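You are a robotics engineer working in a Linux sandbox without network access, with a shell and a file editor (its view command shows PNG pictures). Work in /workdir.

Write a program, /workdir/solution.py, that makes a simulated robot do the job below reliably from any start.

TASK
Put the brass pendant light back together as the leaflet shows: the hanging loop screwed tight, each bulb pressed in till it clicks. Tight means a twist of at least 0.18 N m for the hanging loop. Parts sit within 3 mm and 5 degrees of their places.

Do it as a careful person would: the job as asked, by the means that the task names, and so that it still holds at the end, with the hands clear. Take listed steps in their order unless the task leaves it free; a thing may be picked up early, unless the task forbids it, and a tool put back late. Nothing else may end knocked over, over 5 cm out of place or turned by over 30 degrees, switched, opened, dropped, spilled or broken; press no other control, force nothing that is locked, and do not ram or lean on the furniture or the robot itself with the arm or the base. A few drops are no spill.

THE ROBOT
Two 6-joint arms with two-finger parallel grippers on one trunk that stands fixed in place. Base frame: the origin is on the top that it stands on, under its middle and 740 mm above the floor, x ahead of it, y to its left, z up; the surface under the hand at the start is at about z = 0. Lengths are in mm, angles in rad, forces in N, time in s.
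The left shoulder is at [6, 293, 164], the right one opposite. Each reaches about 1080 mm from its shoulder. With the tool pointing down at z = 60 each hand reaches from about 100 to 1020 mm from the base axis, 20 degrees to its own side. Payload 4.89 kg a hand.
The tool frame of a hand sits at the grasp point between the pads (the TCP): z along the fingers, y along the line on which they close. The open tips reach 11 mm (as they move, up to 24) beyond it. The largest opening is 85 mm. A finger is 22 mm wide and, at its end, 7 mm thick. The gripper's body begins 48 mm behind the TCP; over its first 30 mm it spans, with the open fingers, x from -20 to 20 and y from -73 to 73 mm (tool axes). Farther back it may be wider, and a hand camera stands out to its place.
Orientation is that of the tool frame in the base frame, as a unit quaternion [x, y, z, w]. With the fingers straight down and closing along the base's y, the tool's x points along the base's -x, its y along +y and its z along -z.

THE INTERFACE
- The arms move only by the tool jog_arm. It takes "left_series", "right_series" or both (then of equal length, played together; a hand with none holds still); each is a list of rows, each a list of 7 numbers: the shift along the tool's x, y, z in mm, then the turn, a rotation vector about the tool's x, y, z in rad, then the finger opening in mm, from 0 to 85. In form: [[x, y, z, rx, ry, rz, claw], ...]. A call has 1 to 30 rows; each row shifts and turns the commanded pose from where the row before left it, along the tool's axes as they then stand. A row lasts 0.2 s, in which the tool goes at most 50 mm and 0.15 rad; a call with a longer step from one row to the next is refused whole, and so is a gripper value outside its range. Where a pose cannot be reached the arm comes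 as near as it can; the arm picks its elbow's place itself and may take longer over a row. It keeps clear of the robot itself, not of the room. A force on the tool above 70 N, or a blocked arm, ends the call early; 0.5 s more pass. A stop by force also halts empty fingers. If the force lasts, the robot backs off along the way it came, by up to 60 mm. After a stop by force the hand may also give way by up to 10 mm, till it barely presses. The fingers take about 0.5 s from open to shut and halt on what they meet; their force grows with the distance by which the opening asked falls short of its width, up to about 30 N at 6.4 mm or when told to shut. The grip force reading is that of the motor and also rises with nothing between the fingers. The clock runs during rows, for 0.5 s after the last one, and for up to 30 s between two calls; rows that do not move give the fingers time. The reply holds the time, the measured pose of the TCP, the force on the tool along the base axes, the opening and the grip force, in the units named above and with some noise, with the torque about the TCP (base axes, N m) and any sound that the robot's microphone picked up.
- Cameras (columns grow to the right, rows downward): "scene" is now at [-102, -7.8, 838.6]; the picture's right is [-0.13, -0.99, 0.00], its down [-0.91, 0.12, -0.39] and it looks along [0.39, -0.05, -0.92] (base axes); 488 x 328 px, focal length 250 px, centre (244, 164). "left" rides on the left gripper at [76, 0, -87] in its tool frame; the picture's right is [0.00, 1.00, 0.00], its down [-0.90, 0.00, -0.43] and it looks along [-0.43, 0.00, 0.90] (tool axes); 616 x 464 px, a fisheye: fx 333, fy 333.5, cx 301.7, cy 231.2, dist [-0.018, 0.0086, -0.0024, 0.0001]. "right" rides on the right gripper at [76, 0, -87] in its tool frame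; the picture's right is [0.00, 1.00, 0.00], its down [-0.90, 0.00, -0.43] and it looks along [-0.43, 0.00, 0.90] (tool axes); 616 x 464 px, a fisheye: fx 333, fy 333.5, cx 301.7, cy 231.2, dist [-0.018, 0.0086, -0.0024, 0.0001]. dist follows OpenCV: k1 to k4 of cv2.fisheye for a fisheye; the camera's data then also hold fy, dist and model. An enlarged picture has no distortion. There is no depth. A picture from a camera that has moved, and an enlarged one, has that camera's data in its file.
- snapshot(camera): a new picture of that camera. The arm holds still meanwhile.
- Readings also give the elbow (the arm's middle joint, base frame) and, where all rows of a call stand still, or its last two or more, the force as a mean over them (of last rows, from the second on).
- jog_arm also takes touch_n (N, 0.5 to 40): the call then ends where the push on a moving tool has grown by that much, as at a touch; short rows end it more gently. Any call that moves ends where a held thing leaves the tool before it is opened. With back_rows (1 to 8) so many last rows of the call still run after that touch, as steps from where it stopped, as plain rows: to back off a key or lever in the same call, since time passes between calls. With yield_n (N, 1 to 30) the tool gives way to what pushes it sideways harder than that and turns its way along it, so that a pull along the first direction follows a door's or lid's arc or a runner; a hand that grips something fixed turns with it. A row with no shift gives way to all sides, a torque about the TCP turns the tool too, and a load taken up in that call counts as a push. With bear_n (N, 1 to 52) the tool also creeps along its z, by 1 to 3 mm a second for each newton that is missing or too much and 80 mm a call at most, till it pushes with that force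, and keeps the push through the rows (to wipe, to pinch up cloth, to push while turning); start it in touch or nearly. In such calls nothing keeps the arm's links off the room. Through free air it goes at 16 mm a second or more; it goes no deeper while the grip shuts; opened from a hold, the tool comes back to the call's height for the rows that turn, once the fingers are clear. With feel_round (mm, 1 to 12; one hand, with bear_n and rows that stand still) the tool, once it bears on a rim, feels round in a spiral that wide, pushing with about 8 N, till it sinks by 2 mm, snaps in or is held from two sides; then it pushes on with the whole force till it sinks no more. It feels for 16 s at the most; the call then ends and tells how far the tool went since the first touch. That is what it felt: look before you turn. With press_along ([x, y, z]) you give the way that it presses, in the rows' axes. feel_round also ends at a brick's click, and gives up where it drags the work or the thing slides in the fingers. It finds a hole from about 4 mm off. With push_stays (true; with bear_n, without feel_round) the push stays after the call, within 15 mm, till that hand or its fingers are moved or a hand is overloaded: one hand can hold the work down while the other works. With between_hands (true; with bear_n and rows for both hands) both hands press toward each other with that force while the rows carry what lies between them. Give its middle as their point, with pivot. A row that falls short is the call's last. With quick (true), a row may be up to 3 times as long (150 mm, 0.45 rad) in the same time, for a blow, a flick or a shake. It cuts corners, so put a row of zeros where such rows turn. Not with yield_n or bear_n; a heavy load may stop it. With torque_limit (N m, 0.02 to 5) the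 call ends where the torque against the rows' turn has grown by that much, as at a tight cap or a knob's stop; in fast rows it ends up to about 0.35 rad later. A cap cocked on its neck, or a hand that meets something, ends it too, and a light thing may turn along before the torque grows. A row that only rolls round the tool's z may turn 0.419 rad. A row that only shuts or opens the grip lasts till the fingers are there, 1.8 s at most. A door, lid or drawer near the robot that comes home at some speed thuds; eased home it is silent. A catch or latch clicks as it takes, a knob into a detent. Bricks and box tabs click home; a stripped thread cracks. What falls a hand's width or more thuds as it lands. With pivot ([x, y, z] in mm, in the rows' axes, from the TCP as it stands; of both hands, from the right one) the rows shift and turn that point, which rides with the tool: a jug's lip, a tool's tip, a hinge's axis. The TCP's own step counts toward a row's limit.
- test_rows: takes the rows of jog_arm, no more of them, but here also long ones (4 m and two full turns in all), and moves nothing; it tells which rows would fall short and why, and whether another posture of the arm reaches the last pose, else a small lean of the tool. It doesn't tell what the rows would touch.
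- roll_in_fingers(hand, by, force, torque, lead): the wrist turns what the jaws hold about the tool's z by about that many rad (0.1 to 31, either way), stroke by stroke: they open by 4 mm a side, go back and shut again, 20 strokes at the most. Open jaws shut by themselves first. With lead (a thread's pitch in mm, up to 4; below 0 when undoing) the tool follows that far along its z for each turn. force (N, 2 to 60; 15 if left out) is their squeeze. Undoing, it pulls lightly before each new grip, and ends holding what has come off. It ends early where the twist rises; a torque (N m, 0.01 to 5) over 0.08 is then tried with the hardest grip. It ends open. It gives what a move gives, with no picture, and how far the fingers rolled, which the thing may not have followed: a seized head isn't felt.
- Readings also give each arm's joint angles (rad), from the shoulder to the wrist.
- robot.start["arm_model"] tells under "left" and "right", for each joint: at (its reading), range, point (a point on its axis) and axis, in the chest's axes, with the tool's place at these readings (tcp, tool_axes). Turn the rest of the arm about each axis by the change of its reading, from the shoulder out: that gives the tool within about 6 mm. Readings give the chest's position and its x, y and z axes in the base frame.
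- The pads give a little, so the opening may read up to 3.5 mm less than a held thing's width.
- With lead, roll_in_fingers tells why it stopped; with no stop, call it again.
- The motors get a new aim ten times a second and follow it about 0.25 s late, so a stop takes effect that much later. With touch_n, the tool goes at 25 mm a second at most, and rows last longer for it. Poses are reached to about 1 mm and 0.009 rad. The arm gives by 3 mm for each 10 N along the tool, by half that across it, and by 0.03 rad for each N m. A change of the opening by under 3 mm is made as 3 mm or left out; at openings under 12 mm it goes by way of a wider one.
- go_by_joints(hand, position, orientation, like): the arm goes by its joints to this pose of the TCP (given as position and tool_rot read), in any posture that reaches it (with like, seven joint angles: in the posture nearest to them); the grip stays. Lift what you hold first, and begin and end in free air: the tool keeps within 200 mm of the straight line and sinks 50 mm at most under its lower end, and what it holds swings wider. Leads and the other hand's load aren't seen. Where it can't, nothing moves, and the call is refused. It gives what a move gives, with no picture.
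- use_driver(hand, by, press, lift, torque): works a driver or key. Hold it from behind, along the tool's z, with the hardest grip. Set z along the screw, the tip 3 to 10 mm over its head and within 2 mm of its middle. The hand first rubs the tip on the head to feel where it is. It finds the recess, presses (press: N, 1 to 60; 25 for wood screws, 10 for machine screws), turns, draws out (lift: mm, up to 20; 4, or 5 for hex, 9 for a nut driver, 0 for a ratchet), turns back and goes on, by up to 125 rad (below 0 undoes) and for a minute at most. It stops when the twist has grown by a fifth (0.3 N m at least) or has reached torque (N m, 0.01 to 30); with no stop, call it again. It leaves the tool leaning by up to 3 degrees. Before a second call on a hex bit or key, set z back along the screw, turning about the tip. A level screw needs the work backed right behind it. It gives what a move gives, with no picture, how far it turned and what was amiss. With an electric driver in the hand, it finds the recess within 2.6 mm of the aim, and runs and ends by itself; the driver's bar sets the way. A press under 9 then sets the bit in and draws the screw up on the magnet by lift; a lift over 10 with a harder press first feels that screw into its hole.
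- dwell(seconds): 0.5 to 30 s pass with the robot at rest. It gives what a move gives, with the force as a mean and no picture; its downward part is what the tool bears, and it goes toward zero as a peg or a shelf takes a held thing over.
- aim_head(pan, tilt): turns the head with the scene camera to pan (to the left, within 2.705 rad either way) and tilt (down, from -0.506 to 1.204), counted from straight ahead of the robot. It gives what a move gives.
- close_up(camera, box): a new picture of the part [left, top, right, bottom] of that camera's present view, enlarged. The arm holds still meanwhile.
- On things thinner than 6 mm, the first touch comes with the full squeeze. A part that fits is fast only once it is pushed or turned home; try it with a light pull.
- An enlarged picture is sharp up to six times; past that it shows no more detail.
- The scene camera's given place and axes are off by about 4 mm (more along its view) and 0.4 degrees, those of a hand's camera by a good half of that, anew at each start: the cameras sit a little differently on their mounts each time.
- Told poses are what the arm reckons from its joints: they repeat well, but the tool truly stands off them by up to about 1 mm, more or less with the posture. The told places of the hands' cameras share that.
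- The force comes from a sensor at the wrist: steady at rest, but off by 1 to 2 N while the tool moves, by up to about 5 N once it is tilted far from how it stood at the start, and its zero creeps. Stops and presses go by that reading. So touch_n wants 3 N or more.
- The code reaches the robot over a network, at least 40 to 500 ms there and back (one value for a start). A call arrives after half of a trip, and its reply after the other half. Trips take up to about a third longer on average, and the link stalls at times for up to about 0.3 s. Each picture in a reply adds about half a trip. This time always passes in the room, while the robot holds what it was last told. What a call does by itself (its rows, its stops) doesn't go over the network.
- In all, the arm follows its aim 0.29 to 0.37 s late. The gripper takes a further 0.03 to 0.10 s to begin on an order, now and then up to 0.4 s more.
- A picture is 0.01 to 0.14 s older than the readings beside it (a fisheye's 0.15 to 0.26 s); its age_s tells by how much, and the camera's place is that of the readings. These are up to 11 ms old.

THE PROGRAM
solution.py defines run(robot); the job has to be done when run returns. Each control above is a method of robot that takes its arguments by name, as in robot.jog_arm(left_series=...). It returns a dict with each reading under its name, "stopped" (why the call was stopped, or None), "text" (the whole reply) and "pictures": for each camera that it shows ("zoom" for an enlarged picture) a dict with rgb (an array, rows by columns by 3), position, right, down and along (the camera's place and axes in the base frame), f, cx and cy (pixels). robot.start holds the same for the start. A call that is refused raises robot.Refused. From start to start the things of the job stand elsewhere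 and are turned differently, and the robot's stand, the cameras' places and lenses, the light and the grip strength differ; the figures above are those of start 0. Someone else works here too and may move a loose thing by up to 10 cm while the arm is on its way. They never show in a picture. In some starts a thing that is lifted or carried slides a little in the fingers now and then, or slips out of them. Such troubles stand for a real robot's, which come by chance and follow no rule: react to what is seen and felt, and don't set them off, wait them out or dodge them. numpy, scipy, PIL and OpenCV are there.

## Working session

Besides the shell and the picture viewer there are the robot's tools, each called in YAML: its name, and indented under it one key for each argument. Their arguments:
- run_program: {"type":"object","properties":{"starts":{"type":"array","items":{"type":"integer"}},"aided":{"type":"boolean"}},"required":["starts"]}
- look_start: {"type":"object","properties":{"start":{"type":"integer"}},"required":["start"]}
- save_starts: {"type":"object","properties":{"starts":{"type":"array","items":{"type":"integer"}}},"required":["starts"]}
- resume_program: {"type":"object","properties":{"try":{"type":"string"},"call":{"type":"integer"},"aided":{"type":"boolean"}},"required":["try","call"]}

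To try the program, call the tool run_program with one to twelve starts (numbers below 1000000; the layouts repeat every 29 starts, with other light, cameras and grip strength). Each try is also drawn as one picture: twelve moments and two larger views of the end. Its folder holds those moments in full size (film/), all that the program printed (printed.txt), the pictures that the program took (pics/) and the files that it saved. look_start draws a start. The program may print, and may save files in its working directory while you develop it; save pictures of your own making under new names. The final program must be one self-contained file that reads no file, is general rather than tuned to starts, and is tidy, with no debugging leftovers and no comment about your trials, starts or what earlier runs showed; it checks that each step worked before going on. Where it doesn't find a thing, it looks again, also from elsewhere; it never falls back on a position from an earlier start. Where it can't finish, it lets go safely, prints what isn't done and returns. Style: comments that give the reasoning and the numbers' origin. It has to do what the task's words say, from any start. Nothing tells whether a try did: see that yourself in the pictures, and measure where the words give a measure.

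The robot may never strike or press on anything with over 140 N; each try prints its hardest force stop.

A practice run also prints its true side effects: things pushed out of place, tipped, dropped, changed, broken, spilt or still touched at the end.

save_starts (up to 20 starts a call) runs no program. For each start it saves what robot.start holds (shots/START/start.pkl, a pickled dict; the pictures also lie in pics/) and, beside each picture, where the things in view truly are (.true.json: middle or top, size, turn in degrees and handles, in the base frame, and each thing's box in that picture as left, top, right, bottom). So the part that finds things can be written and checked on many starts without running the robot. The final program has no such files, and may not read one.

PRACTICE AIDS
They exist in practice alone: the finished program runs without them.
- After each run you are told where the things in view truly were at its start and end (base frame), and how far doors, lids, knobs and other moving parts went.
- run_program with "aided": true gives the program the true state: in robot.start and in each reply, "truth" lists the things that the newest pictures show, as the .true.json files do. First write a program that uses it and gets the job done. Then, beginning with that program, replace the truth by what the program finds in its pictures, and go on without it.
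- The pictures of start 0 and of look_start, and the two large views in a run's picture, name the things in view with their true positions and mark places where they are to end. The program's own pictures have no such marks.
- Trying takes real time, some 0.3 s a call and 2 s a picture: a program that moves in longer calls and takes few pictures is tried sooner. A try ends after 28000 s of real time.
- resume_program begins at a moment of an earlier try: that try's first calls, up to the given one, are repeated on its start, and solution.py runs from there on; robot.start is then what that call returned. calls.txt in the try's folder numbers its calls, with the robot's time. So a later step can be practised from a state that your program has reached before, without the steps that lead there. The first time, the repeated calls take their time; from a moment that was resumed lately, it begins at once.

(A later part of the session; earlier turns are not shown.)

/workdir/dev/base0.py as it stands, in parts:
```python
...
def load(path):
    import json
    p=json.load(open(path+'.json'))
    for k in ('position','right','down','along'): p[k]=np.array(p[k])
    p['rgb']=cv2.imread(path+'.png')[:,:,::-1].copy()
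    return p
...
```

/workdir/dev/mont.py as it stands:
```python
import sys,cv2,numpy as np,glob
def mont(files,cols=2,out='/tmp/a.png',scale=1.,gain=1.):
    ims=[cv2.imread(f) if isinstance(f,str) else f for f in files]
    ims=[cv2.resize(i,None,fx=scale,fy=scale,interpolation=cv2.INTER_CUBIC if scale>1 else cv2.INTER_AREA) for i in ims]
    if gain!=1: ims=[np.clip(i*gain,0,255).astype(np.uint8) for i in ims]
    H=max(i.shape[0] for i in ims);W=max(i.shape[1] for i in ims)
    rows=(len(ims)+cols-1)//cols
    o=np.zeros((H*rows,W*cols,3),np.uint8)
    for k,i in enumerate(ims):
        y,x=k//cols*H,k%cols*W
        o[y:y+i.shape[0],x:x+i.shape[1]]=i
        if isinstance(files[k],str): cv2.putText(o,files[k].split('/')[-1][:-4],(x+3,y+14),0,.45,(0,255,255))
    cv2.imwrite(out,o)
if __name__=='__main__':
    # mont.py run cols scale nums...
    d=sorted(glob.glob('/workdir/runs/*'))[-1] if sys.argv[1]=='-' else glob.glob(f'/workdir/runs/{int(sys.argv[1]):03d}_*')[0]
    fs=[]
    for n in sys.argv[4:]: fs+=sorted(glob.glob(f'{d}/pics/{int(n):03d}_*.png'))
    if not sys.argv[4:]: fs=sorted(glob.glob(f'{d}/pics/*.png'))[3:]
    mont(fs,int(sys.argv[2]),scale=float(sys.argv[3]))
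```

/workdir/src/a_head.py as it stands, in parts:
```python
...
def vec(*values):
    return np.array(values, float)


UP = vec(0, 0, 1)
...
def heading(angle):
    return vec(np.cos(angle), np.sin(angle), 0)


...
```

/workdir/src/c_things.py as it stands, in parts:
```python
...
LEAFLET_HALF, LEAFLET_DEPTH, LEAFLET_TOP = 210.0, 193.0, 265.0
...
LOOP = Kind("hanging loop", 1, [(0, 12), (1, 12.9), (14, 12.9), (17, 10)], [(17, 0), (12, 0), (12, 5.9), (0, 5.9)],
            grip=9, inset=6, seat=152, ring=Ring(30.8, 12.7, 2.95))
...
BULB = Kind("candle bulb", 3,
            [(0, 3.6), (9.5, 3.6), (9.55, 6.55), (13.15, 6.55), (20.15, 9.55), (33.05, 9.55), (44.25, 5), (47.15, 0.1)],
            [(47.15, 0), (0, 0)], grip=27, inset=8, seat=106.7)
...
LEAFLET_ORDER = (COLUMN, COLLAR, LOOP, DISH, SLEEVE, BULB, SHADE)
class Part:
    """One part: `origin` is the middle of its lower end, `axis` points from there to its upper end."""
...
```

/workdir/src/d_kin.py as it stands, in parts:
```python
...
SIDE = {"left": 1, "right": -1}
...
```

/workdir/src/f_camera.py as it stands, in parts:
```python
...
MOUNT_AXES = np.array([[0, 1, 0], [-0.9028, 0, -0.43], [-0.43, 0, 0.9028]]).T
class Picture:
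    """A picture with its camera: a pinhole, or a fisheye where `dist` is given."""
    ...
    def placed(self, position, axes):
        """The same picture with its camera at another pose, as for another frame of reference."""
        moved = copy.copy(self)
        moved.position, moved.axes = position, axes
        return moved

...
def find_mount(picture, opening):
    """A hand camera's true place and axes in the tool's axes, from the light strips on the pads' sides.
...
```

run_program:
  starts: [4,5,6,7,8,9,10,12,13,14,15,30]
  aided: true

```text
start 4: the program ran to its end; ended at 23 s after 17 calls; force stops 0; side effects: none; picture: runs/018_start4/film.png
truly, at the start (base frame, mm): amber glass dish middle [373.0, 4.0, 7.0], turned 173.0 degrees; candle sleeve middle [425.0, -256.0, 22.0], turned -70.0 degrees; frosted glass shade middle [429.0, -415.0, 50.0], turned -73.0 degrees; amber glass dish middle [94.0, -78.0, 7.0], turned 118.0 degrees; candle sleeve middle [367.0, 114.0, 22.0], turned -58.0 degrees; frosted glass shade middle [175.0, -557.0, 50.0], turned 14.0 degrees; amber glass dish middle [169.0, 284.0, 7.0], turned 87.0 degrees; candle sleeve middle [263.0, 197.0, 22.0], turned 116.0 degrees; frosted glass shade middle [297.0, -292.0, 50.0], turned -91.0 degrees; blue glass column middle [386.0, -99.0, 35.0], turned 123.0 degrees; brass collar middle [168.0, 141.0, 10.0], turned -136.0 degrees; candle bulb middle [209.0, -85.0, 10.0], turned -73.0 degrees; candle bulb middle [164.0, -264.0, 10.0], turned -180.0 degrees; candle bulb middle [454.0, -563.0, 10.0], turned 71.0 degrees; hanging loop middle [127.0, -160.0, 9.0], turned 80.0 degrees; leaflet middle [578.0, 174.0, 133.0], turned -93.0 degrees
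truly, at the end (base frame, mm): amber glass dish middle [373.0, 4.0, 7.0], turned 173.0 degrees; candle sleeve middle [425.0, -256.0, 22.0], turned -70.0 degrees; frosted glass shade middle [429.0, -415.0, 50.0], turned -73.0 degrees; amber glass dish middle [94.0, -78.0, 7.0], turned 118.0 degrees; candle sleeve middle [367.0, 114.0, 22.0], turned -58.0 degrees; frosted glass shade middle [175.0, -557.0, 50.0], turned 14.0 degrees; amber glass dish middle [169.0, 284.0, 7.0], turned 87.0 degrees; candle sleeve middle [263.0, 197.0, 22.0], turned 116.0 degrees; frosted glass shade middle [297.0, -292.0, 50.0], turned -91.0 degrees; blue glass column middle [386.0, -99.0, 35.0], turned 123.0 degrees; brass collar middle [168.0, 141.0, 10.0], turned -136.0 degrees; candle bulb middle [209.0, -85.0, 10.0], turned -73.0 degrees; candle bulb middle [164.0, -264.0, 10.0], turned -180.0 degrees; candle bulb middle [454.0, -563.0, 10.0], turned 71.0 degrees; hanging loop middle [127.0, -160.0, 9.0], turned 80.0 degrees
22.8

start 5: the program ran to its end; ended at 28 s after 17 calls; force stops 0; side effects: none; picture: runs/018_start5/film.png
truly, at the start (base frame, mm): amber glass dish middle [79.0, 117.0, 7.0], turned 115.0 degrees; candle sleeve middle [406.0, -72.0, 22.0], turned -41.0 degrees; frosted glass shade middle [449.0, -150.0, 50.0], turned 65.0 degrees; amber glass dish middle [331.0, 206.0, 7.0], turned 112.0 degrees; candle sleeve middle [250.0, 326.0, 22.0], turned 72.0 degrees; frosted glass shade middle [260.0, -169.0, 50.0], turned -104.0 degrees; amber glass dish middle [138.0, 275.0, 7.0], turned 80.0 degrees; candle sleeve middle [228.0, 235.0, 22.0], turned -153.0 degrees; frosted glass shade middle [267.0, -333.0, 50.0], turned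 60.0 degrees; blue glass column middle [295.0, 38.0, 35.0], turned -63.0 degrees; brass collar middle [464.0, -50.0, 10.0], turned -152.0 degrees; candle bulb middle [341.0, -168.0, 10.0], turned -139.0 degrees; candle bulb middle [39.0, -253.0, 10.0], turned 167.0 degrees; candle bulb middle [594.0, -298.0, 10.0], turned 141.0 degrees; hanging loop middle [155.0, -82.0, 9.0], turned 71.0 degrees; leaflet middle [487.0, 275.0, 133.0], turned -90.0 degrees
truly, at the end (base frame, mm): amber glass dish middle [79.0, 117.0, 7.0], turned 115.0 degrees; candle sleeve middle [406.0, -72.0, 22.0], turned -41.0 degrees; frosted glass shade middle [449.0, -150.0, 50.0], turned 65.0 degrees; amber glass dish middle [331.0, 206.0, 7.0], turned 112.0 degrees; candle sleeve middle [250.0, 326.0, 22.0], turned 72.0 degrees; frosted glass shade middle [260.0, -169.0, 50.0], turned -104.0 degrees; amber glass dish middle [138.0, 275.0, 7.0], turned 80.0 degrees; candle sleeve middle [228.0, 235.0, 22.0], turned -153.0 degrees; frosted glass shade middle [267.0, -333.0, 50.0], turned 60.0 degrees; blue glass column middle [295.0, 38.0, 35.0], turned -63.0 degrees; brass collar middle [464.0, -50.0, 10.0], turned -152.0 degrees; candle bulb middle [341.0, -168.0, 10.0], turned -139.0 degrees; candle bulb middle [39.0, -253.0, 10.0], turned 167.0 degrees; candle bulb middle [594.0, -298.0, 10.0], turned 141.0 degrees; hanging loop middle [155.0, -82.0, 9.0], turned 71.0 degrees; leaflet middle [487.0, 275.0, 133.0], turned -90.0 degrees
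26.9

start 6: the program ran to its end; ended at 23 s after 17 calls; force stops 0; side effects: none; picture: runs/018_start6/film.png
truly, at the start (base frame, mm): amber glass dish middle [368.0, 45.0, 7.0], turned 123.0 degrees; candle sleeve middle [417.0, -260.0, 22.0], turned -21.0 degrees; frosted glass shade middle [317.0, -261.0, 50.0], turned 155.0 degrees; amber glass dish middle [97.0, 276.0, 7.0], turned 66.0 degrees; candle sleeve middle [500.0, -110.0, 22.0], turned 175.0 degrees; frosted glass shade middle [523.0, -273.0, 50.0], turned 68.0 degrees; amber glass dish middle [257.0, 188.0, 7.0], turned 122.0 degrees; candle sleeve middle [363.0, 125.0, 22.0], turned -144.0 degrees; frosted glass shade middle [328.0, -392.0, 50.0], turned -29.0 degrees; blue glass column middle [185.0, -61.0, 35.0], turned -92.0 degrees; brass collar middle [422.0, 146.0, 10.0], turned 89.0 degrees; candle bulb middle [154.0, -165.0, 10.0], turned -61.0 degrees; candle bulb middle [88.0, -201.0, 10.0], turned -160.0 degrees; hanging loop middle [374.0, -501.0, 9.0], turned -117.0 degrees; leaflet middle [599.0, 170.0, 133.0], turned -90.0 degrees
truly, at the end (base frame, mm): amber glass dish middle [368.0, 45.0, 7.0], turned 123.0 degrees; candle sleeve middle [417.0, -260.0, 22.0], turned -21.0 degrees; frosted glass shade middle [317.0, -261.0, 50.0], turned 155.0 degrees; amber glass dish middle [97.0, 276.0, 7.0], turned 66.0 degrees; candle sleeve middle [500.0, -110.0, 22.0], turned 175.0 degrees; frosted glass shade middle [523.0, -273.0, 50.0], turned 68.0 degrees; amber glass dish middle [257.0, 188.0, 7.0], turned 122.0 degrees; candle sleeve middle [363.0, 125.0, 22.0], turned -144.0 degrees; frosted glass shade middle [328.0, -392.0, 50.0], turned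 -29.0 degrees; blue glass column middle [185.0, -61.0, 35.0], turned -92.0 degrees; brass collar middle [422.0, 146.0, 10.0], turned 89.0 degrees; candle bulb middle [154.0, -165.0, 10.0], turned -61.0 degrees; candle bulb middle [88.0, -201.0, 10.0], turned -160.0 degrees; candle bulb middle [23.0, -268.0, 10.0], turned -175.0 degrees; hanging loop middle [374.0, -501.0, 9.0], turned -117.0 degrees
22.8

start 7: the program ran to its end; ended at 25 s after 17 calls; force stops 0; side effects: none; picture: runs/018_start7/film.png
truly, at the start (base frame, mm): amber glass dish middle [520.0, -32.0, 7.0], turned 82.0 degrees; candle sleeve middle [460.0, 63.0, 22.0], turned 73.0 degrees; frosted glass shade middle [334.0, -56.0, 50.0], turned -125.0 degrees; amber glass dish middle [135.0, 192.0, 7.0], turned -138.0 degrees; candle sleeve middle [576.0, 82.0, 22.0], turned -84.0 degrees; frosted glass shade middle [453.0, -431.0, 50.0], turned 142.0 degrees; amber glass dish middle [382.0, 243.0, 7.0], turned 118.0 degrees; candle sleeve middle [369.0, 423.0, 22.0], turned -75.0 degrees; frosted glass shade middle [518.0, -183.0, 50.0], turned 163.0 degrees; blue glass column middle [294.0, 188.0, 35.0], turned 19.0 degrees; brass collar middle [386.0, 145.0, 10.0], turned 111.0 degrees; candle bulb middle [233.0, 73.0, 10.0], turned -162.0 degrees; candle bulb middle [482.0, -267.0, 10.0], turned -21.0 degrees; candle bulb middle [355.0, -244.0, 10.0], turned 90.0 degrees; hanging loop middle [206.0, -39.0, 9.0], turned 30.0 degrees; leaflet middle [575.0, 336.0, 133.0], turned -91.0 degrees
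truly, at the end (base frame, mm): amber glass dish middle [520.0, -32.0, 7.0], turned 82.0 degrees; candle sleeve middle [460.0, 63.0, 22.0], turned 73.0 degrees; frosted glass shade middle [334.0, -56.0, 50.0], turned -125.0 degrees; amber glass dish middle [135.0, 192.0, 7.0], turned -138.0 degrees; candle sleeve middle [576.0, 82.0, 22.0], turned -84.0 degrees; frosted glass shade middle [453.0, -431.0, 50.0], turned 142.0 degrees; amber glass dish middle [382.0, 243.0, 7.0], turned 118.0 degrees; candle sleeve middle [369.0, 423.0, 22.0], turned -75.0 degrees; frosted glass shade middle [518.0, -183.0, 50.0], turned 163.0 degrees; blue glass column middle [294.0, 188.0, 35.0], turned 19.0 degrees; brass collar middle [386.0, 145.0, 10.0], turned 111.0 degrees; candle bulb middle [233.0, 73.0, 10.0], turned -162.0 degrees; candle bulb middle [482.0, -267.0, 10.0], turned -21.0 degrees; candle bulb middle [355.0, -244.0, 10.0], turned 90.0 degrees; hanging loop middle [206.0, -39.0, 9.0], turned 30.0 degrees; leaflet middle [575.0, 336.0, 133.0], turned -91.0 degrees
24.5

start 8: the program ran to its end; ended at 24 s after 17 calls; force stops 0; side effects: none; picture: runs/018_start8/film.png
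truly, at the start (base frame, mm): amber glass dish middle [193.0, 161.0, 7.0], turned 25.0 degrees; candle sleeve middle [345.0, 176.0, 22.0], turned 163.0 degrees; frosted glass shade middle [562.0, -136.0, 50.0], turned -37.0 degrees; amber glass dish middle [187.0, 279.0, 7.0], turned -125.0 degrees; candle sleeve middle [392.0, 138.0, 22.0], turned 164.0 degrees; frosted glass shade middle [480.0, 34.0, 50.0], turned 14.0 degrees; amber glass dish middle [288.0, 513.0, 7.0], turned -77.0 degrees; candle sleeve middle [428.0, 346.0, 22.0], turned 72.0 degrees; frosted glass shade middle [338.0, -197.0, 50.0], turned -57.0 degrees; blue glass column middle [397.0, -19.0, 35.0], turned 0.0 degrees; brass collar middle [376.0, 280.0, 10.0], turned 61.0 degrees; candle bulb middle [475.0, -211.0, 10.0], turned -81.0 degrees; candle bulb middle [158.0, -251.0, 10.0], turned 90.0 degrees; candle bulb middle [375.0, -97.0, 10.0], turned 85.0 degrees; hanging loop middle [540.0, -282.0, 9.0], turned -104.0 degrees; leaflet middle [599.0, 370.0, 133.0], turned -90.0 degrees
truly, at the end (base frame, mm): amber glass dish middle [193.0, 161.0, 7.0], turned 25.0 degrees; candle sleeve middle [345.0, 176.0, 22.0], turned 163.0 degrees; frosted glass shade middle [562.0, -136.0, 50.0], turned -37.0 degrees; amber glass dish middle [187.0, 279.0, 7.0], turned -125.0 degrees; candle sleeve middle [392.0, 138.0, 22.0], turned 164.0 degrees; frosted glass shade middle [480.0, 34.0, 50.0], turned 14.0 degrees; amber glass dish middle [288.0, 513.0, 7.0], turned -77.0 degrees; candle sleeve middle [428.0, 346.0, 22.0], turned 72.0 degrees; frosted glass shade middle [338.0, -197.0, 50.0], turned -57.0 degrees; blue glass column middle [397.0, -19.0, 35.0], turned 0.0 degrees; brass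 collar middle [376.0, 280.0, 10.0], turned 61.0 degrees; candle bulb middle [475.0, -211.0, 10.0], turned -81.0 degrees; candle bulb middle [158.0, -251.0, 10.0], turned 90.0 degrees; candle bulb middle [375.0, -97.0, 10.0], turned 85.0 degrees; hanging loop middle [540.0, -282.0, 9.0], turned -104.0 degrees; leaflet middle [599.0, 370.0, 133.0], turned -90.0 degrees
23.3

start 9: the program ran to its end; ended at 27 s after 17 calls; force stops 0; side effects: none; picture: runs/018_start9/film.png
truly, at the start (base frame, mm): amber glass dish middle [305.0, 274.0, 7.0], turned 113.0 degrees; candle sleeve middle [109.0, 105.0, 22.0], turned -97.0 degrees; frosted glass shade middle [324.0, -373.0, 50.0], turned 162.0 degrees; amber glass dish middle [201.0, 16.0, 7.0], turned 45.0 degrees; candle sleeve middle [35.0, 310.0, 22.0], turned -49.0 degrees; frosted glass shade middle [414.0, -305.0, 50.0], turned -5.0 degrees; amber glass dish middle [280.0, 389.0, 7.0], turned 47.0 degrees; candle sleeve middle [357.0, 135.0, 22.0], turned 28.0 degrees; frosted glass shade middle [497.0, -89.0, 50.0], turned 61.0 degrees; blue glass column middle [381.0, 66.0, 35.0], turned -72.0 degrees; brass collar middle [391.0, 244.0, 10.0], turned 118.0 degrees; candle bulb middle [213.0, -104.0, 10.0], turned 0.0 degrees; candle bulb middle [464.0, -211.0, 10.0], turned -24.0 degrees; candle bulb middle [529.0, -324.0, 10.0], turned -49.0 degrees; hanging loop middle [345.0, -164.0, 9.0], turned 6.0 degrees; leaflet middle [562.0, 300.0, 133.0], turned -99.0 degrees
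truly, at the end (base frame, mm): amber glass dish middle [305.0, 274.0, 7.0], turned 113.0 degrees; candle sleeve middle [109.0, 105.0, 22.0], turned -97.0 degrees; frosted glass shade middle [324.0, -373.0, 50.0], turned 162.0 degrees; amber glass dish middle [201.0, 16.0, 7.0], turned 45.0 degrees; candle sleeve middle [35.0, 310.0, 22.0], turned -49.0 degrees; frosted glass shade middle [414.0, -305.0, 50.0], turned -5.0 degrees; amber glass dish middle [280.0, 389.0, 7.0], turned 47.0 degrees; candle sleeve middle [357.0, 135.0, 22.0], turned 28.0 degrees; frosted glass shade middle [497.0, -89.0, 50.0], turned 61.0 degrees; blue glass column middle [381.0, 66.0, 35.0], turned -72.0 degrees; brass collar middle [391.0, 244.0, 10.0], turned 118.0 degrees; candle bulb middle [213.0, -104.0, 10.0], turned 0.0 degrees; candle bulb middle [464.0, -211.0, 10.0], turned -24.0 degrees; candle bulb middle [529.0, -324.0, 10.0], turned -49.0 degrees; hanging loop middle [345.0, -164.0, 9.0], turned 6.0 degrees; leaflet middle [562.0, 300.0, 133.0], turned -99.0 degrees
26.3

start 10: the program ran to its end; ended at 28 s after 17 calls; force stops 0; side effects: none; picture: runs/018_start10/film.png
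truly, at the start (base frame, mm): amber glass dish middle [307.0, 74.0, 7.0], turned -10.0 degrees; candle sleeve middle [308.0, 175.0, 22.0], turned 33.0 degrees; frosted glass shade middle [351.0, -108.0, 50.0], turned 24.0 degrees; amber glass dish middle [395.0, 406.0, 7.0], turned 74.0 degrees; candle sleeve middle [392.0, 2.0, 22.0], turned -161.0 degrees; frosted glass shade middle [552.0, -383.0, 50.0], turned 174.0 degrees; amber glass dish middle [333.0, 307.0, 7.0], turned -162.0 degrees; candle sleeve middle [194.0, 208.0, 22.0], turned -20.0 degrees; frosted glass shade middle [587.0, -187.0, 50.0], turned -24.0 degrees; blue glass column middle [118.0, 4.0, 35.0], turned -117.0 degrees; brass collar middle [137.0, 182.0, 10.0], turned -51.0 degrees; candle bulb middle [478.0, -59.0, 10.0], turned -98.0 degrees; candle bulb middle [224.0, 124.0, 10.0], turned -83.0 degrees; candle bulb middle [497.0, -237.0, 10.0], turned -152.0 degrees; hanging loop middle [233.0, -27.0, 9.0], turned 1.0 degrees; leaflet middle [599.0, 270.0, 133.0], turned -90.0 degrees
truly, at the end (base frame, mm): amber glass dish middle [307.0, 74.0, 7.0], turned -10.0 degrees; candle sleeve middle [308.0, 175.0, 22.0], turned 33.0 degrees; frosted glass shade middle [351.0, -108.0, 50.0], turned 24.0 degrees; amber glass dish middle [395.0, 406.0, 7.0], turned 74.0 degrees; candle sleeve middle [392.0, 2.0, 22.0], turned -161.0 degrees; frosted glass shade middle [552.0, -383.0, 50.0], turned 174.0 degrees; amber glass dish middle [333.0, 307.0, 7.0], turned -162.0 degrees; candle sleeve middle [194.0, 208.0, 22.0], turned -20.0 degrees; frosted glass shade middle [587.0, -187.0, 50.0], turned -24.0 degrees; blue glass column middle [118.0, 4.0, 35.0], turned -117.0 degrees;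 brass collar middle [137.0, 182.0, 10.0], turned -51.0 degrees; candle bulb middle [478.0, -59.0, 10.0], turned -98.0 degrees; candle bulb middle [224.0, 124.0, 10.0], turned -83.0 degrees; candle bulb middle [497.0, -237.0, 10.0], turned -152.0 degrees; hanging loop middle [233.0, -27.0, 9.0], turned 1.0 degrees; bulb rack middle [230.0, -285.0, 7.0], turned -90.0 degrees
27.2

start 12: the program ran to its end; ended at 26 s after 17 calls; force stops 0; side effects: none; picture: runs/018_start12/film.png
truly, at the start (base frame, mm): amber glass dish middle [508.0, 41.0, 7.0], turned 69.0 degrees; candle sleeve middle [207.0, 535.0, 22.0], turned -52.0 degrees; frosted glass shade middle [359.0, -260.0, 50.0], turned -24.0 degrees; amber glass dish middle [379.0, 207.0, 7.0], turned -164.0 degrees; candle sleeve middle [363.0, 331.0, 22.0], turned -130.0 degrees; frosted glass shade middle [307.0, -17.0, 50.0], turned 138.0 degrees; amber glass dish middle [33.0, 188.0, 7.0], turned -134.0 degrees; candle sleeve middle [176.0, 160.0, 22.0], turned -150.0 degrees; frosted glass shade middle [341.0, -116.0, 50.0], turned -25.0 degrees; blue glass column middle [243.0, 418.0, 35.0], turned 9.0 degrees; brass collar middle [317.0, 470.0, 10.0], turned 60.0 degrees; candle bulb middle [173.0, -260.0, 10.0], turned 114.0 degrees; candle bulb middle [159.0, -131.0, 10.0], turned -48.0 degrees; candle bulb middle [194.0, 80.0, 10.0], turned 150.0 degrees; hanging loop middle [440.0, -210.0, 9.0], turned 3.0 degrees; leaflet middle [559.0, 425.0, 133.0], turned -90.0 degrees
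truly, at the end (base frame, mm): amber glass dish middle [508.0, 41.0, 7.0], turned 69.0 degrees; candle sleeve middle [207.0, 535.0, 22.0], turned -52.0 degrees; frosted glass shade middle [359.0, -260.0, 50.0], turned -24.0 degrees; amber glass dish middle [379.0, 207.0, 7.0], turned -164.0 degrees; candle sleeve middle [363.0, 331.0, 22.0], turned -130.0 degrees; frosted glass shade middle [307.0, -17.0, 50.0], turned 138.0 degrees; amber glass dish middle [33.0, 188.0, 7.0], turned -134.0 degrees; candle sleeve middle [176.0, 160.0, 22.0], turned -150.0 degrees; frosted glass shade middle [341.0, -116.0, 50.0], turned -25.0 degrees; blue glass column middle [243.0, 418.0, 35.0], turned 9.0 degrees; brass collar middle [317.0, 470.0, 10.0], turned 60.0 degrees; candle bulb middle [173.0, -260.0, 10.0], turned 114.0 degrees; candle bulb middle [159.0, -131.0, 10.0], turned -48.0 degrees; candle bulb middle [194.0, 80.0, 10.0], turned 150.0 degrees; hanging loop middle [440.0, -210.0, 9.0], turned 3.0 degrees; leaflet middle [559.0, 425.0, 133.0], turned -90.0 degrees
25.8

start 13: the program ran to its end; ended at 26 s after 17 calls; force stops 0; side effects: none; picture: runs/018_start13/film.png
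truly, at the start (base frame, mm): amber glass dish middle [193.0, 130.0, 7.0], turned 141.0 degrees; candle sleeve middle [232.0, 228.0, 22.0], turned -146.0 degrees; frosted glass shade middle [483.0, -32.0, 50.0], turned 69.0 degrees; amber glass dish middle [380.0, 50.0, 7.0], turned -76.0 degrees; candle sleeve middle [181.0, -53.0, 22.0], turned 142.0 degrees; frosted glass shade middle [242.0, -223.0, 50.0], turned 73.0 degrees; amber glass dish middle [319.0, 178.0, 7.0], turned -73.0 degrees; candle sleeve middle [68.0, 176.0, 22.0], turned -36.0 degrees; frosted glass shade middle [341.0, -141.0, 50.0], turned 20.0 degrees; blue glass column middle [87.0, 56.0, 35.0], turned -9.0 degrees; brass collar middle [166.0, 319.0, 10.0], turned -15.0 degrees; candle bulb middle [113.0, -9.0, 10.0], turned -64.0 degrees; candle bulb middle [486.0, -298.0, 10.0], turned 4.0 degrees; candle bulb middle [-15.0, -212.0, 10.0], turned -73.0 degrees; hanging loop middle [26.0, -105.0, 9.0], turned -100.0 degrees; leaflet middle [486.0, 330.0, 133.0], turned -90.0 degrees
truly, at the end (base frame, mm): amber glass dish middle [193.0, 130.0, 7.0], turned 141.0 degrees; candle sleeve middle [232.0, 228.0, 22.0], turned -146.0 degrees; frosted glass shade middle [483.0, -32.0, 50.0], turned 69.0 degrees; amber glass dish middle [380.0, 50.0, 7.0], turned -76.0 degrees; candle sleeve middle [181.0, -53.0, 22.0], turned 142.0 degrees; frosted glass shade middle [242.0, -223.0, 50.0], turned 73.0 degrees; amber glass dish middle [319.0, 178.0, 7.0], turned -73.0 degrees; candle sleeve middle [68.0, 176.0, 22.0], turned -36.0 degrees; frosted glass shade middle [341.0, -141.0, 50.0], turned 20.0 degrees; blue glass column middle [87.0, 56.0, 35.0], turned -9.0 degrees; brass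 collar middle [166.0, 319.0, 10.0], turned -15.0 degrees; candle bulb middle [113.0, -9.0, 10.0], turned -64.0 degrees; candle bulb middle [486.0, -298.0, 10.0], turned 4.0 degrees; candle bulb middle [-15.0, -212.0, 10.0], turned -73.0 degrees; hanging loop middle [26.0, -105.0, 9.0], turned -100.0 degrees; leaflet middle [486.0, 330.0, 133.0], turned -90.0 degrees
25.9

start 14: the program ran to its end; ended at 25 s after 17 calls; force stops 0; side effects: none; picture: runs/018_start14/film.png
truly, at the start (base frame, mm): amber glass dish middle [289.0, 210.0, 7.0], turned -3.0 degrees; candle sleeve middle [431.0, 210.0, 22.0], turned 40.0 degrees; frosted glass shade middle [413.0, -5.0, 50.0], turned -61.0 degrees; amber glass dish middle [159.0, 136.0, 7.0], turned -133.0 degrees; candle sleeve middle [486.0, 83.0, 22.0], turned 151.0 degrees; frosted glass shade middle [202.0, -340.0, 50.0], turned -164.0 degrees; amber glass dish middle [245.0, 333.0, 7.0], turned 108.0 degrees; candle sleeve middle [356.0, 525.0, 22.0], turned -69.0 degrees; frosted glass shade middle [576.0, -9.0, 50.0], turned 80.0 degrees; blue glass column middle [329.0, -6.0, 35.0], turned -97.0 degrees; brass collar middle [271.0, 431.0, 10.0], turned -13.0 degrees; candle bulb middle [155.0, 43.0, 10.0], turned 177.0 degrees; candle bulb middle [225.0, -66.0, 10.0], turned -60.0 degrees; candle bulb middle [408.0, -83.0, 10.0], turned -41.0 degrees; hanging loop middle [402.0, 92.0, 9.0], turned -80.0 degrees; leaflet middle [568.0, 409.0, 133.0], turned -88.0 degrees
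truly, at the end (base frame, mm): amber glass dish middle [289.0, 210.0, 7.0], turned -3.0 degrees; candle sleeve middle [431.0, 210.0, 22.0], turned 40.0 degrees; frosted glass shade middle [413.0, -5.0, 50.0], turned -61.0 degrees; amber glass dish middle [159.0, 136.0, 7.0], turned -133.0 degrees; candle sleeve middle [486.0, 83.0, 22.0], turned 151.0 degrees; frosted glass shade middle [202.0, -340.0, 50.0], turned -164.0 degrees; amber glass dish middle [245.0, 333.0, 7.0], turned 108.0 degrees; candle sleeve middle [356.0, 525.0, 22.0], turned -69.0 degrees; frosted glass shade middle [576.0, -9.0, 50.0], turned 80.0 degrees; blue glass column middle [329.0, -6.0, 35.0], turned -97.0 degrees; brass collar middle [271.0, 431.0, 10.0], turned -13.0 degrees; candle bulb middle [155.0, 43.0, 10.0], turned 177.0 degrees; candle bulb middle [225.0, -66.0, 10.0], turned -60.0 degrees; candle bulb middle [408.0, -83.0, 10.0], turned -41.0 degrees; hanging loop middle [402.0, 92.0, 9.0], turned -80.0 degrees; leaflet middle [568.0, 409.0, 133.0], turned -88.0 degrees
24.9

start 15: the program ran to its end; ended at 23 s after 17 calls; force stops 0; side effects: none; picture: runs/018_start15/film.png
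truly, at the start (base frame, mm): amber glass dish middle [238.0, 150.0, 7.0], turned 105.0 degrees; candle sleeve middle [438.0, 262.0, 22.0], turned 153.0 degrees; frosted glass shade middle [416.0, -77.0, 50.0], turned 91.0 degrees; amber glass dish middle [292.0, -110.0, 7.0], turned 177.0 degrees; candle sleeve middle [55.0, 266.0, 22.0], turned 85.0 degrees; frosted glass shade middle [373.0, -209.0, 50.0], turned -159.0 degrees; amber glass dish middle [137.0, 143.0, 7.0], turned -146.0 degrees; candle sleeve middle [289.0, 343.0, 22.0], turned 50.0 degrees; frosted glass shade middle [458.0, -384.0, 50.0], turned 43.0 degrees; blue glass column middle [524.0, -166.0, 35.0], turned -41.0 degrees; brass collar middle [358.0, 100.0, 10.0], turned -75.0 degrees; candle bulb middle [173.0, -392.0, 10.0], turned 97.0 degrees; candle bulb middle [527.0, -235.0, 10.0], turned -1.0 degrees; candle bulb middle [219.0, -67.0, 10.0], turned -170.0 degrees; hanging loop middle [359.0, -336.0, 9.0], turned -122.0 degrees; leaflet middle [580.0, 249.0, 133.0], turned -87.0 degrees
truly, at the end (base frame, mm): amber glass dish middle [238.0, 150.0, 7.0], turned 105.0 degrees; candle sleeve middle [438.0, 262.0, 22.0], turned 153.0 degrees; frosted glass shade middle [416.0, -77.0, 50.0], turned 91.0 degrees; amber glass dish middle [292.0, -110.0, 7.0], turned 177.0 degrees; candle sleeve middle [55.0, 266.0, 22.0], turned 85.0 degrees; frosted glass shade middle [373.0, -209.0, 50.0], turned -159.0 degrees; amber glass dish middle [137.0, 143.0, 7.0], turned -146.0 degrees; candle sleeve middle [289.0, 343.0, 22.0], turned 50.0 degrees; frosted glass shade middle [458.0, -384.0, 50.0], turned 43.0 degrees; blue glass column middle [524.0, -166.0, 35.0], turned -41.0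 degrees; brass collar middle [358.0, 100.0, 10.0], turned -75.0 degrees; candle bulb middle [173.0, -392.0, 10.0], turned 97.0 degrees; candle bulb middle [527.0, -235.0, 10.0], turned -1.0 degrees; candle bulb middle [219.0, -67.0, 10.0], turned -170.0 degrees; hanging loop middle [359.0, -336.0, 9.0], turned -122.0 degrees; bulb rack middle [230.0, -285.0, 7.0], turned -90.0 degrees
22.7

start 30: the program ran to its end; ended at 27 s after 17 calls; force stops 0; side effects: none; picture: runs/018_start30/film.png
truly, at the start (base frame, mm): amber glass dish middle [244.0, -140.0, 7.0], turned -117.0 degrees; candle sleeve middle [363.0, 50.0, 22.0], turned 178.0 degrees; frosted glass shade middle [499.0, -309.0, 50.0], turned -29.0 degrees; amber glass dish middle [253.0, 397.0, 7.0], turned 176.0 degrees; candle sleeve middle [363.0, -16.0, 22.0], turned 19.0 degrees; frosted glass shade middle [405.0, -195.0, 50.0], turned 22.0 degrees; amber glass dish middle [328.0, 224.0, 7.0], turned -9.0 degrees; candle sleeve middle [86.0, 81.0, 22.0], turned 144.0 degrees; frosted glass shade middle [218.0, -441.0, 50.0], turned 107.0 degrees; blue glass column middle [282.0, 132.0, 35.0], turned -157.0 degrees; brass collar middle [180.0, 55.0, 10.0], turned 32.0 degrees; candle bulb middle [199.0, 118.0, 10.0], turned -132.0 degrees; candle bulb middle [500.0, -229.0, 10.0], turned 172.0 degrees; hanging loop middle [283.0, 9.0, 9.0], turned -61.0 degrees; leaflet middle [492.0, 292.0, 133.0], turned -90.0 degrees
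truly, at the end (base frame, mm): amber glass dish middle [244.0, -140.0, 7.0], turned -117.0 degrees; candle sleeve middle [363.0, 50.0, 22.0], turned 178.0 degrees; frosted glass shade middle [499.0, -309.0, 50.0], turned -29.0 degrees; amber glass dish middle [253.0, 397.0, 7.0], turned 176.0 degrees; candle sleeve middle [363.0, -16.0, 22.0], turned 19.0 degrees; frosted glass shade middle [405.0, -195.0, 50.0], turned 22.0 degrees; amber glass dish middle [328.0, 224.0, 7.0], turned -9.0 degrees; candle sleeve middle [86.0, 81.0, 22.0], turned 144.0 degrees; frosted glass shade middle [218.0, -441.0, 50.0], turned 107.0 degrees; blue glass column middle [282.0, 132.0, 35.0], turned -157.0 degrees; brass collar middle [180.0, 55.0, 10.0], turned 32.0 degrees; candle bulb middle [199.0, 118.0, 10.0], turned -132.0 degrees; candle bulb middle [500.0, -229.0, 10.0], turned 172.0 degrees; candle bulb middle [-25.0, -337.0, 10.0], turned 34.0 degrees; hanging loop middle [283.0, 9.0, 9.0], turned -61.0 degrees; leaflet middle [492.0, 292.0, 133.0], turned -90.0 degrees
26.2
```

```bash
cd /workdir; cat runs/018*/printed.txt | head -30
```

```text
27.2
25.8
25.9
24.9
22.7
26.2
22.8
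26.9
22.8
24.5
23.3
26.3
```

```bash
cd /workdir; python3 - <<'E'
import json
L=json.load(open('layouts.json'))
for k,c,y in (('1',[-25.,-337.,10.],34.),('6',[23.,-268.,10.],-175.)):
    if sum(t['name']=='candle bulb' for t in L[k])<3: L[k].append(dict(name='candle bulb',centre=c,yaw=y,tilt=90,size=[19,19,47]))
json.dump(L,open('layouts.json','w'))
E
cat >> dev/lib.py <<'E'
KIND={k.name:k for k in LEAFLET_ORDER}
LAY=json.load(open('/workdir/layouts.json'))
def truth_parts(s):
    out=[]
    for t in (LAY[str(s%29)] if np.isscalar(s) else s):
        k=KIND.get(t['name'])
        if k is None: continue
        c=vec(*t['centre'])
        if k is BULB: ax=heading(np.radians(t['yaw']+180)); c[2]=9.55
        elif k is LOOP: ax=heading(np.radians(t['yaw']-90))*np.cos(.3)-UP*np.sin(.3); c[2]=9.3
        else: ax=UP; c[2]=k.height/2
        out.append(Part(k,c-ax*k.height/2,ax))
    return out
def truth_leaflet(s):
    t=[t for t in LAY[str(s%29)] if t['name']=='leaflet'][0]; yaw=np.radians(t['yaw']+90)
    return vec(*t['centre'][:2],0)-heading(yaw)*LEAFLET_DEPTH/2,yaw
def surveys():
    for d in sorted(glob.glob('/workdir/runs/01[78]_*'),key=lambda d:int(d.split('start')[1])):
        s=int(d.split('start')[1]); st,log=pickle.load(open(d+'/survey.pkl','rb'))
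        M={h:find_mount(Picture(st['pictures'][h]),85) for h in SIDE}; out=[]
        for h,r,data,_ in log:
            p=Picture(data); R=p.axes@MOUNT_AXES.T
            out.append((h,r,p.placed(np.array(r[h+'_position'])+R@M[h][0],R@M[h][1])))
        yield s,out
E
python3 - <<'E'
import sys; sys.path.insert(0,'/workdir/dev')
from lib import *
ims=[]
for s,v in surveys():
    if s in (4,7,9,10,13,14): ims+=[v[i][2].rgb[:330,:,::-1].astype(np.uint8) for i in (3,7)]
mont(ims,3,scale=.8)
E
```

```text
(no output)
```

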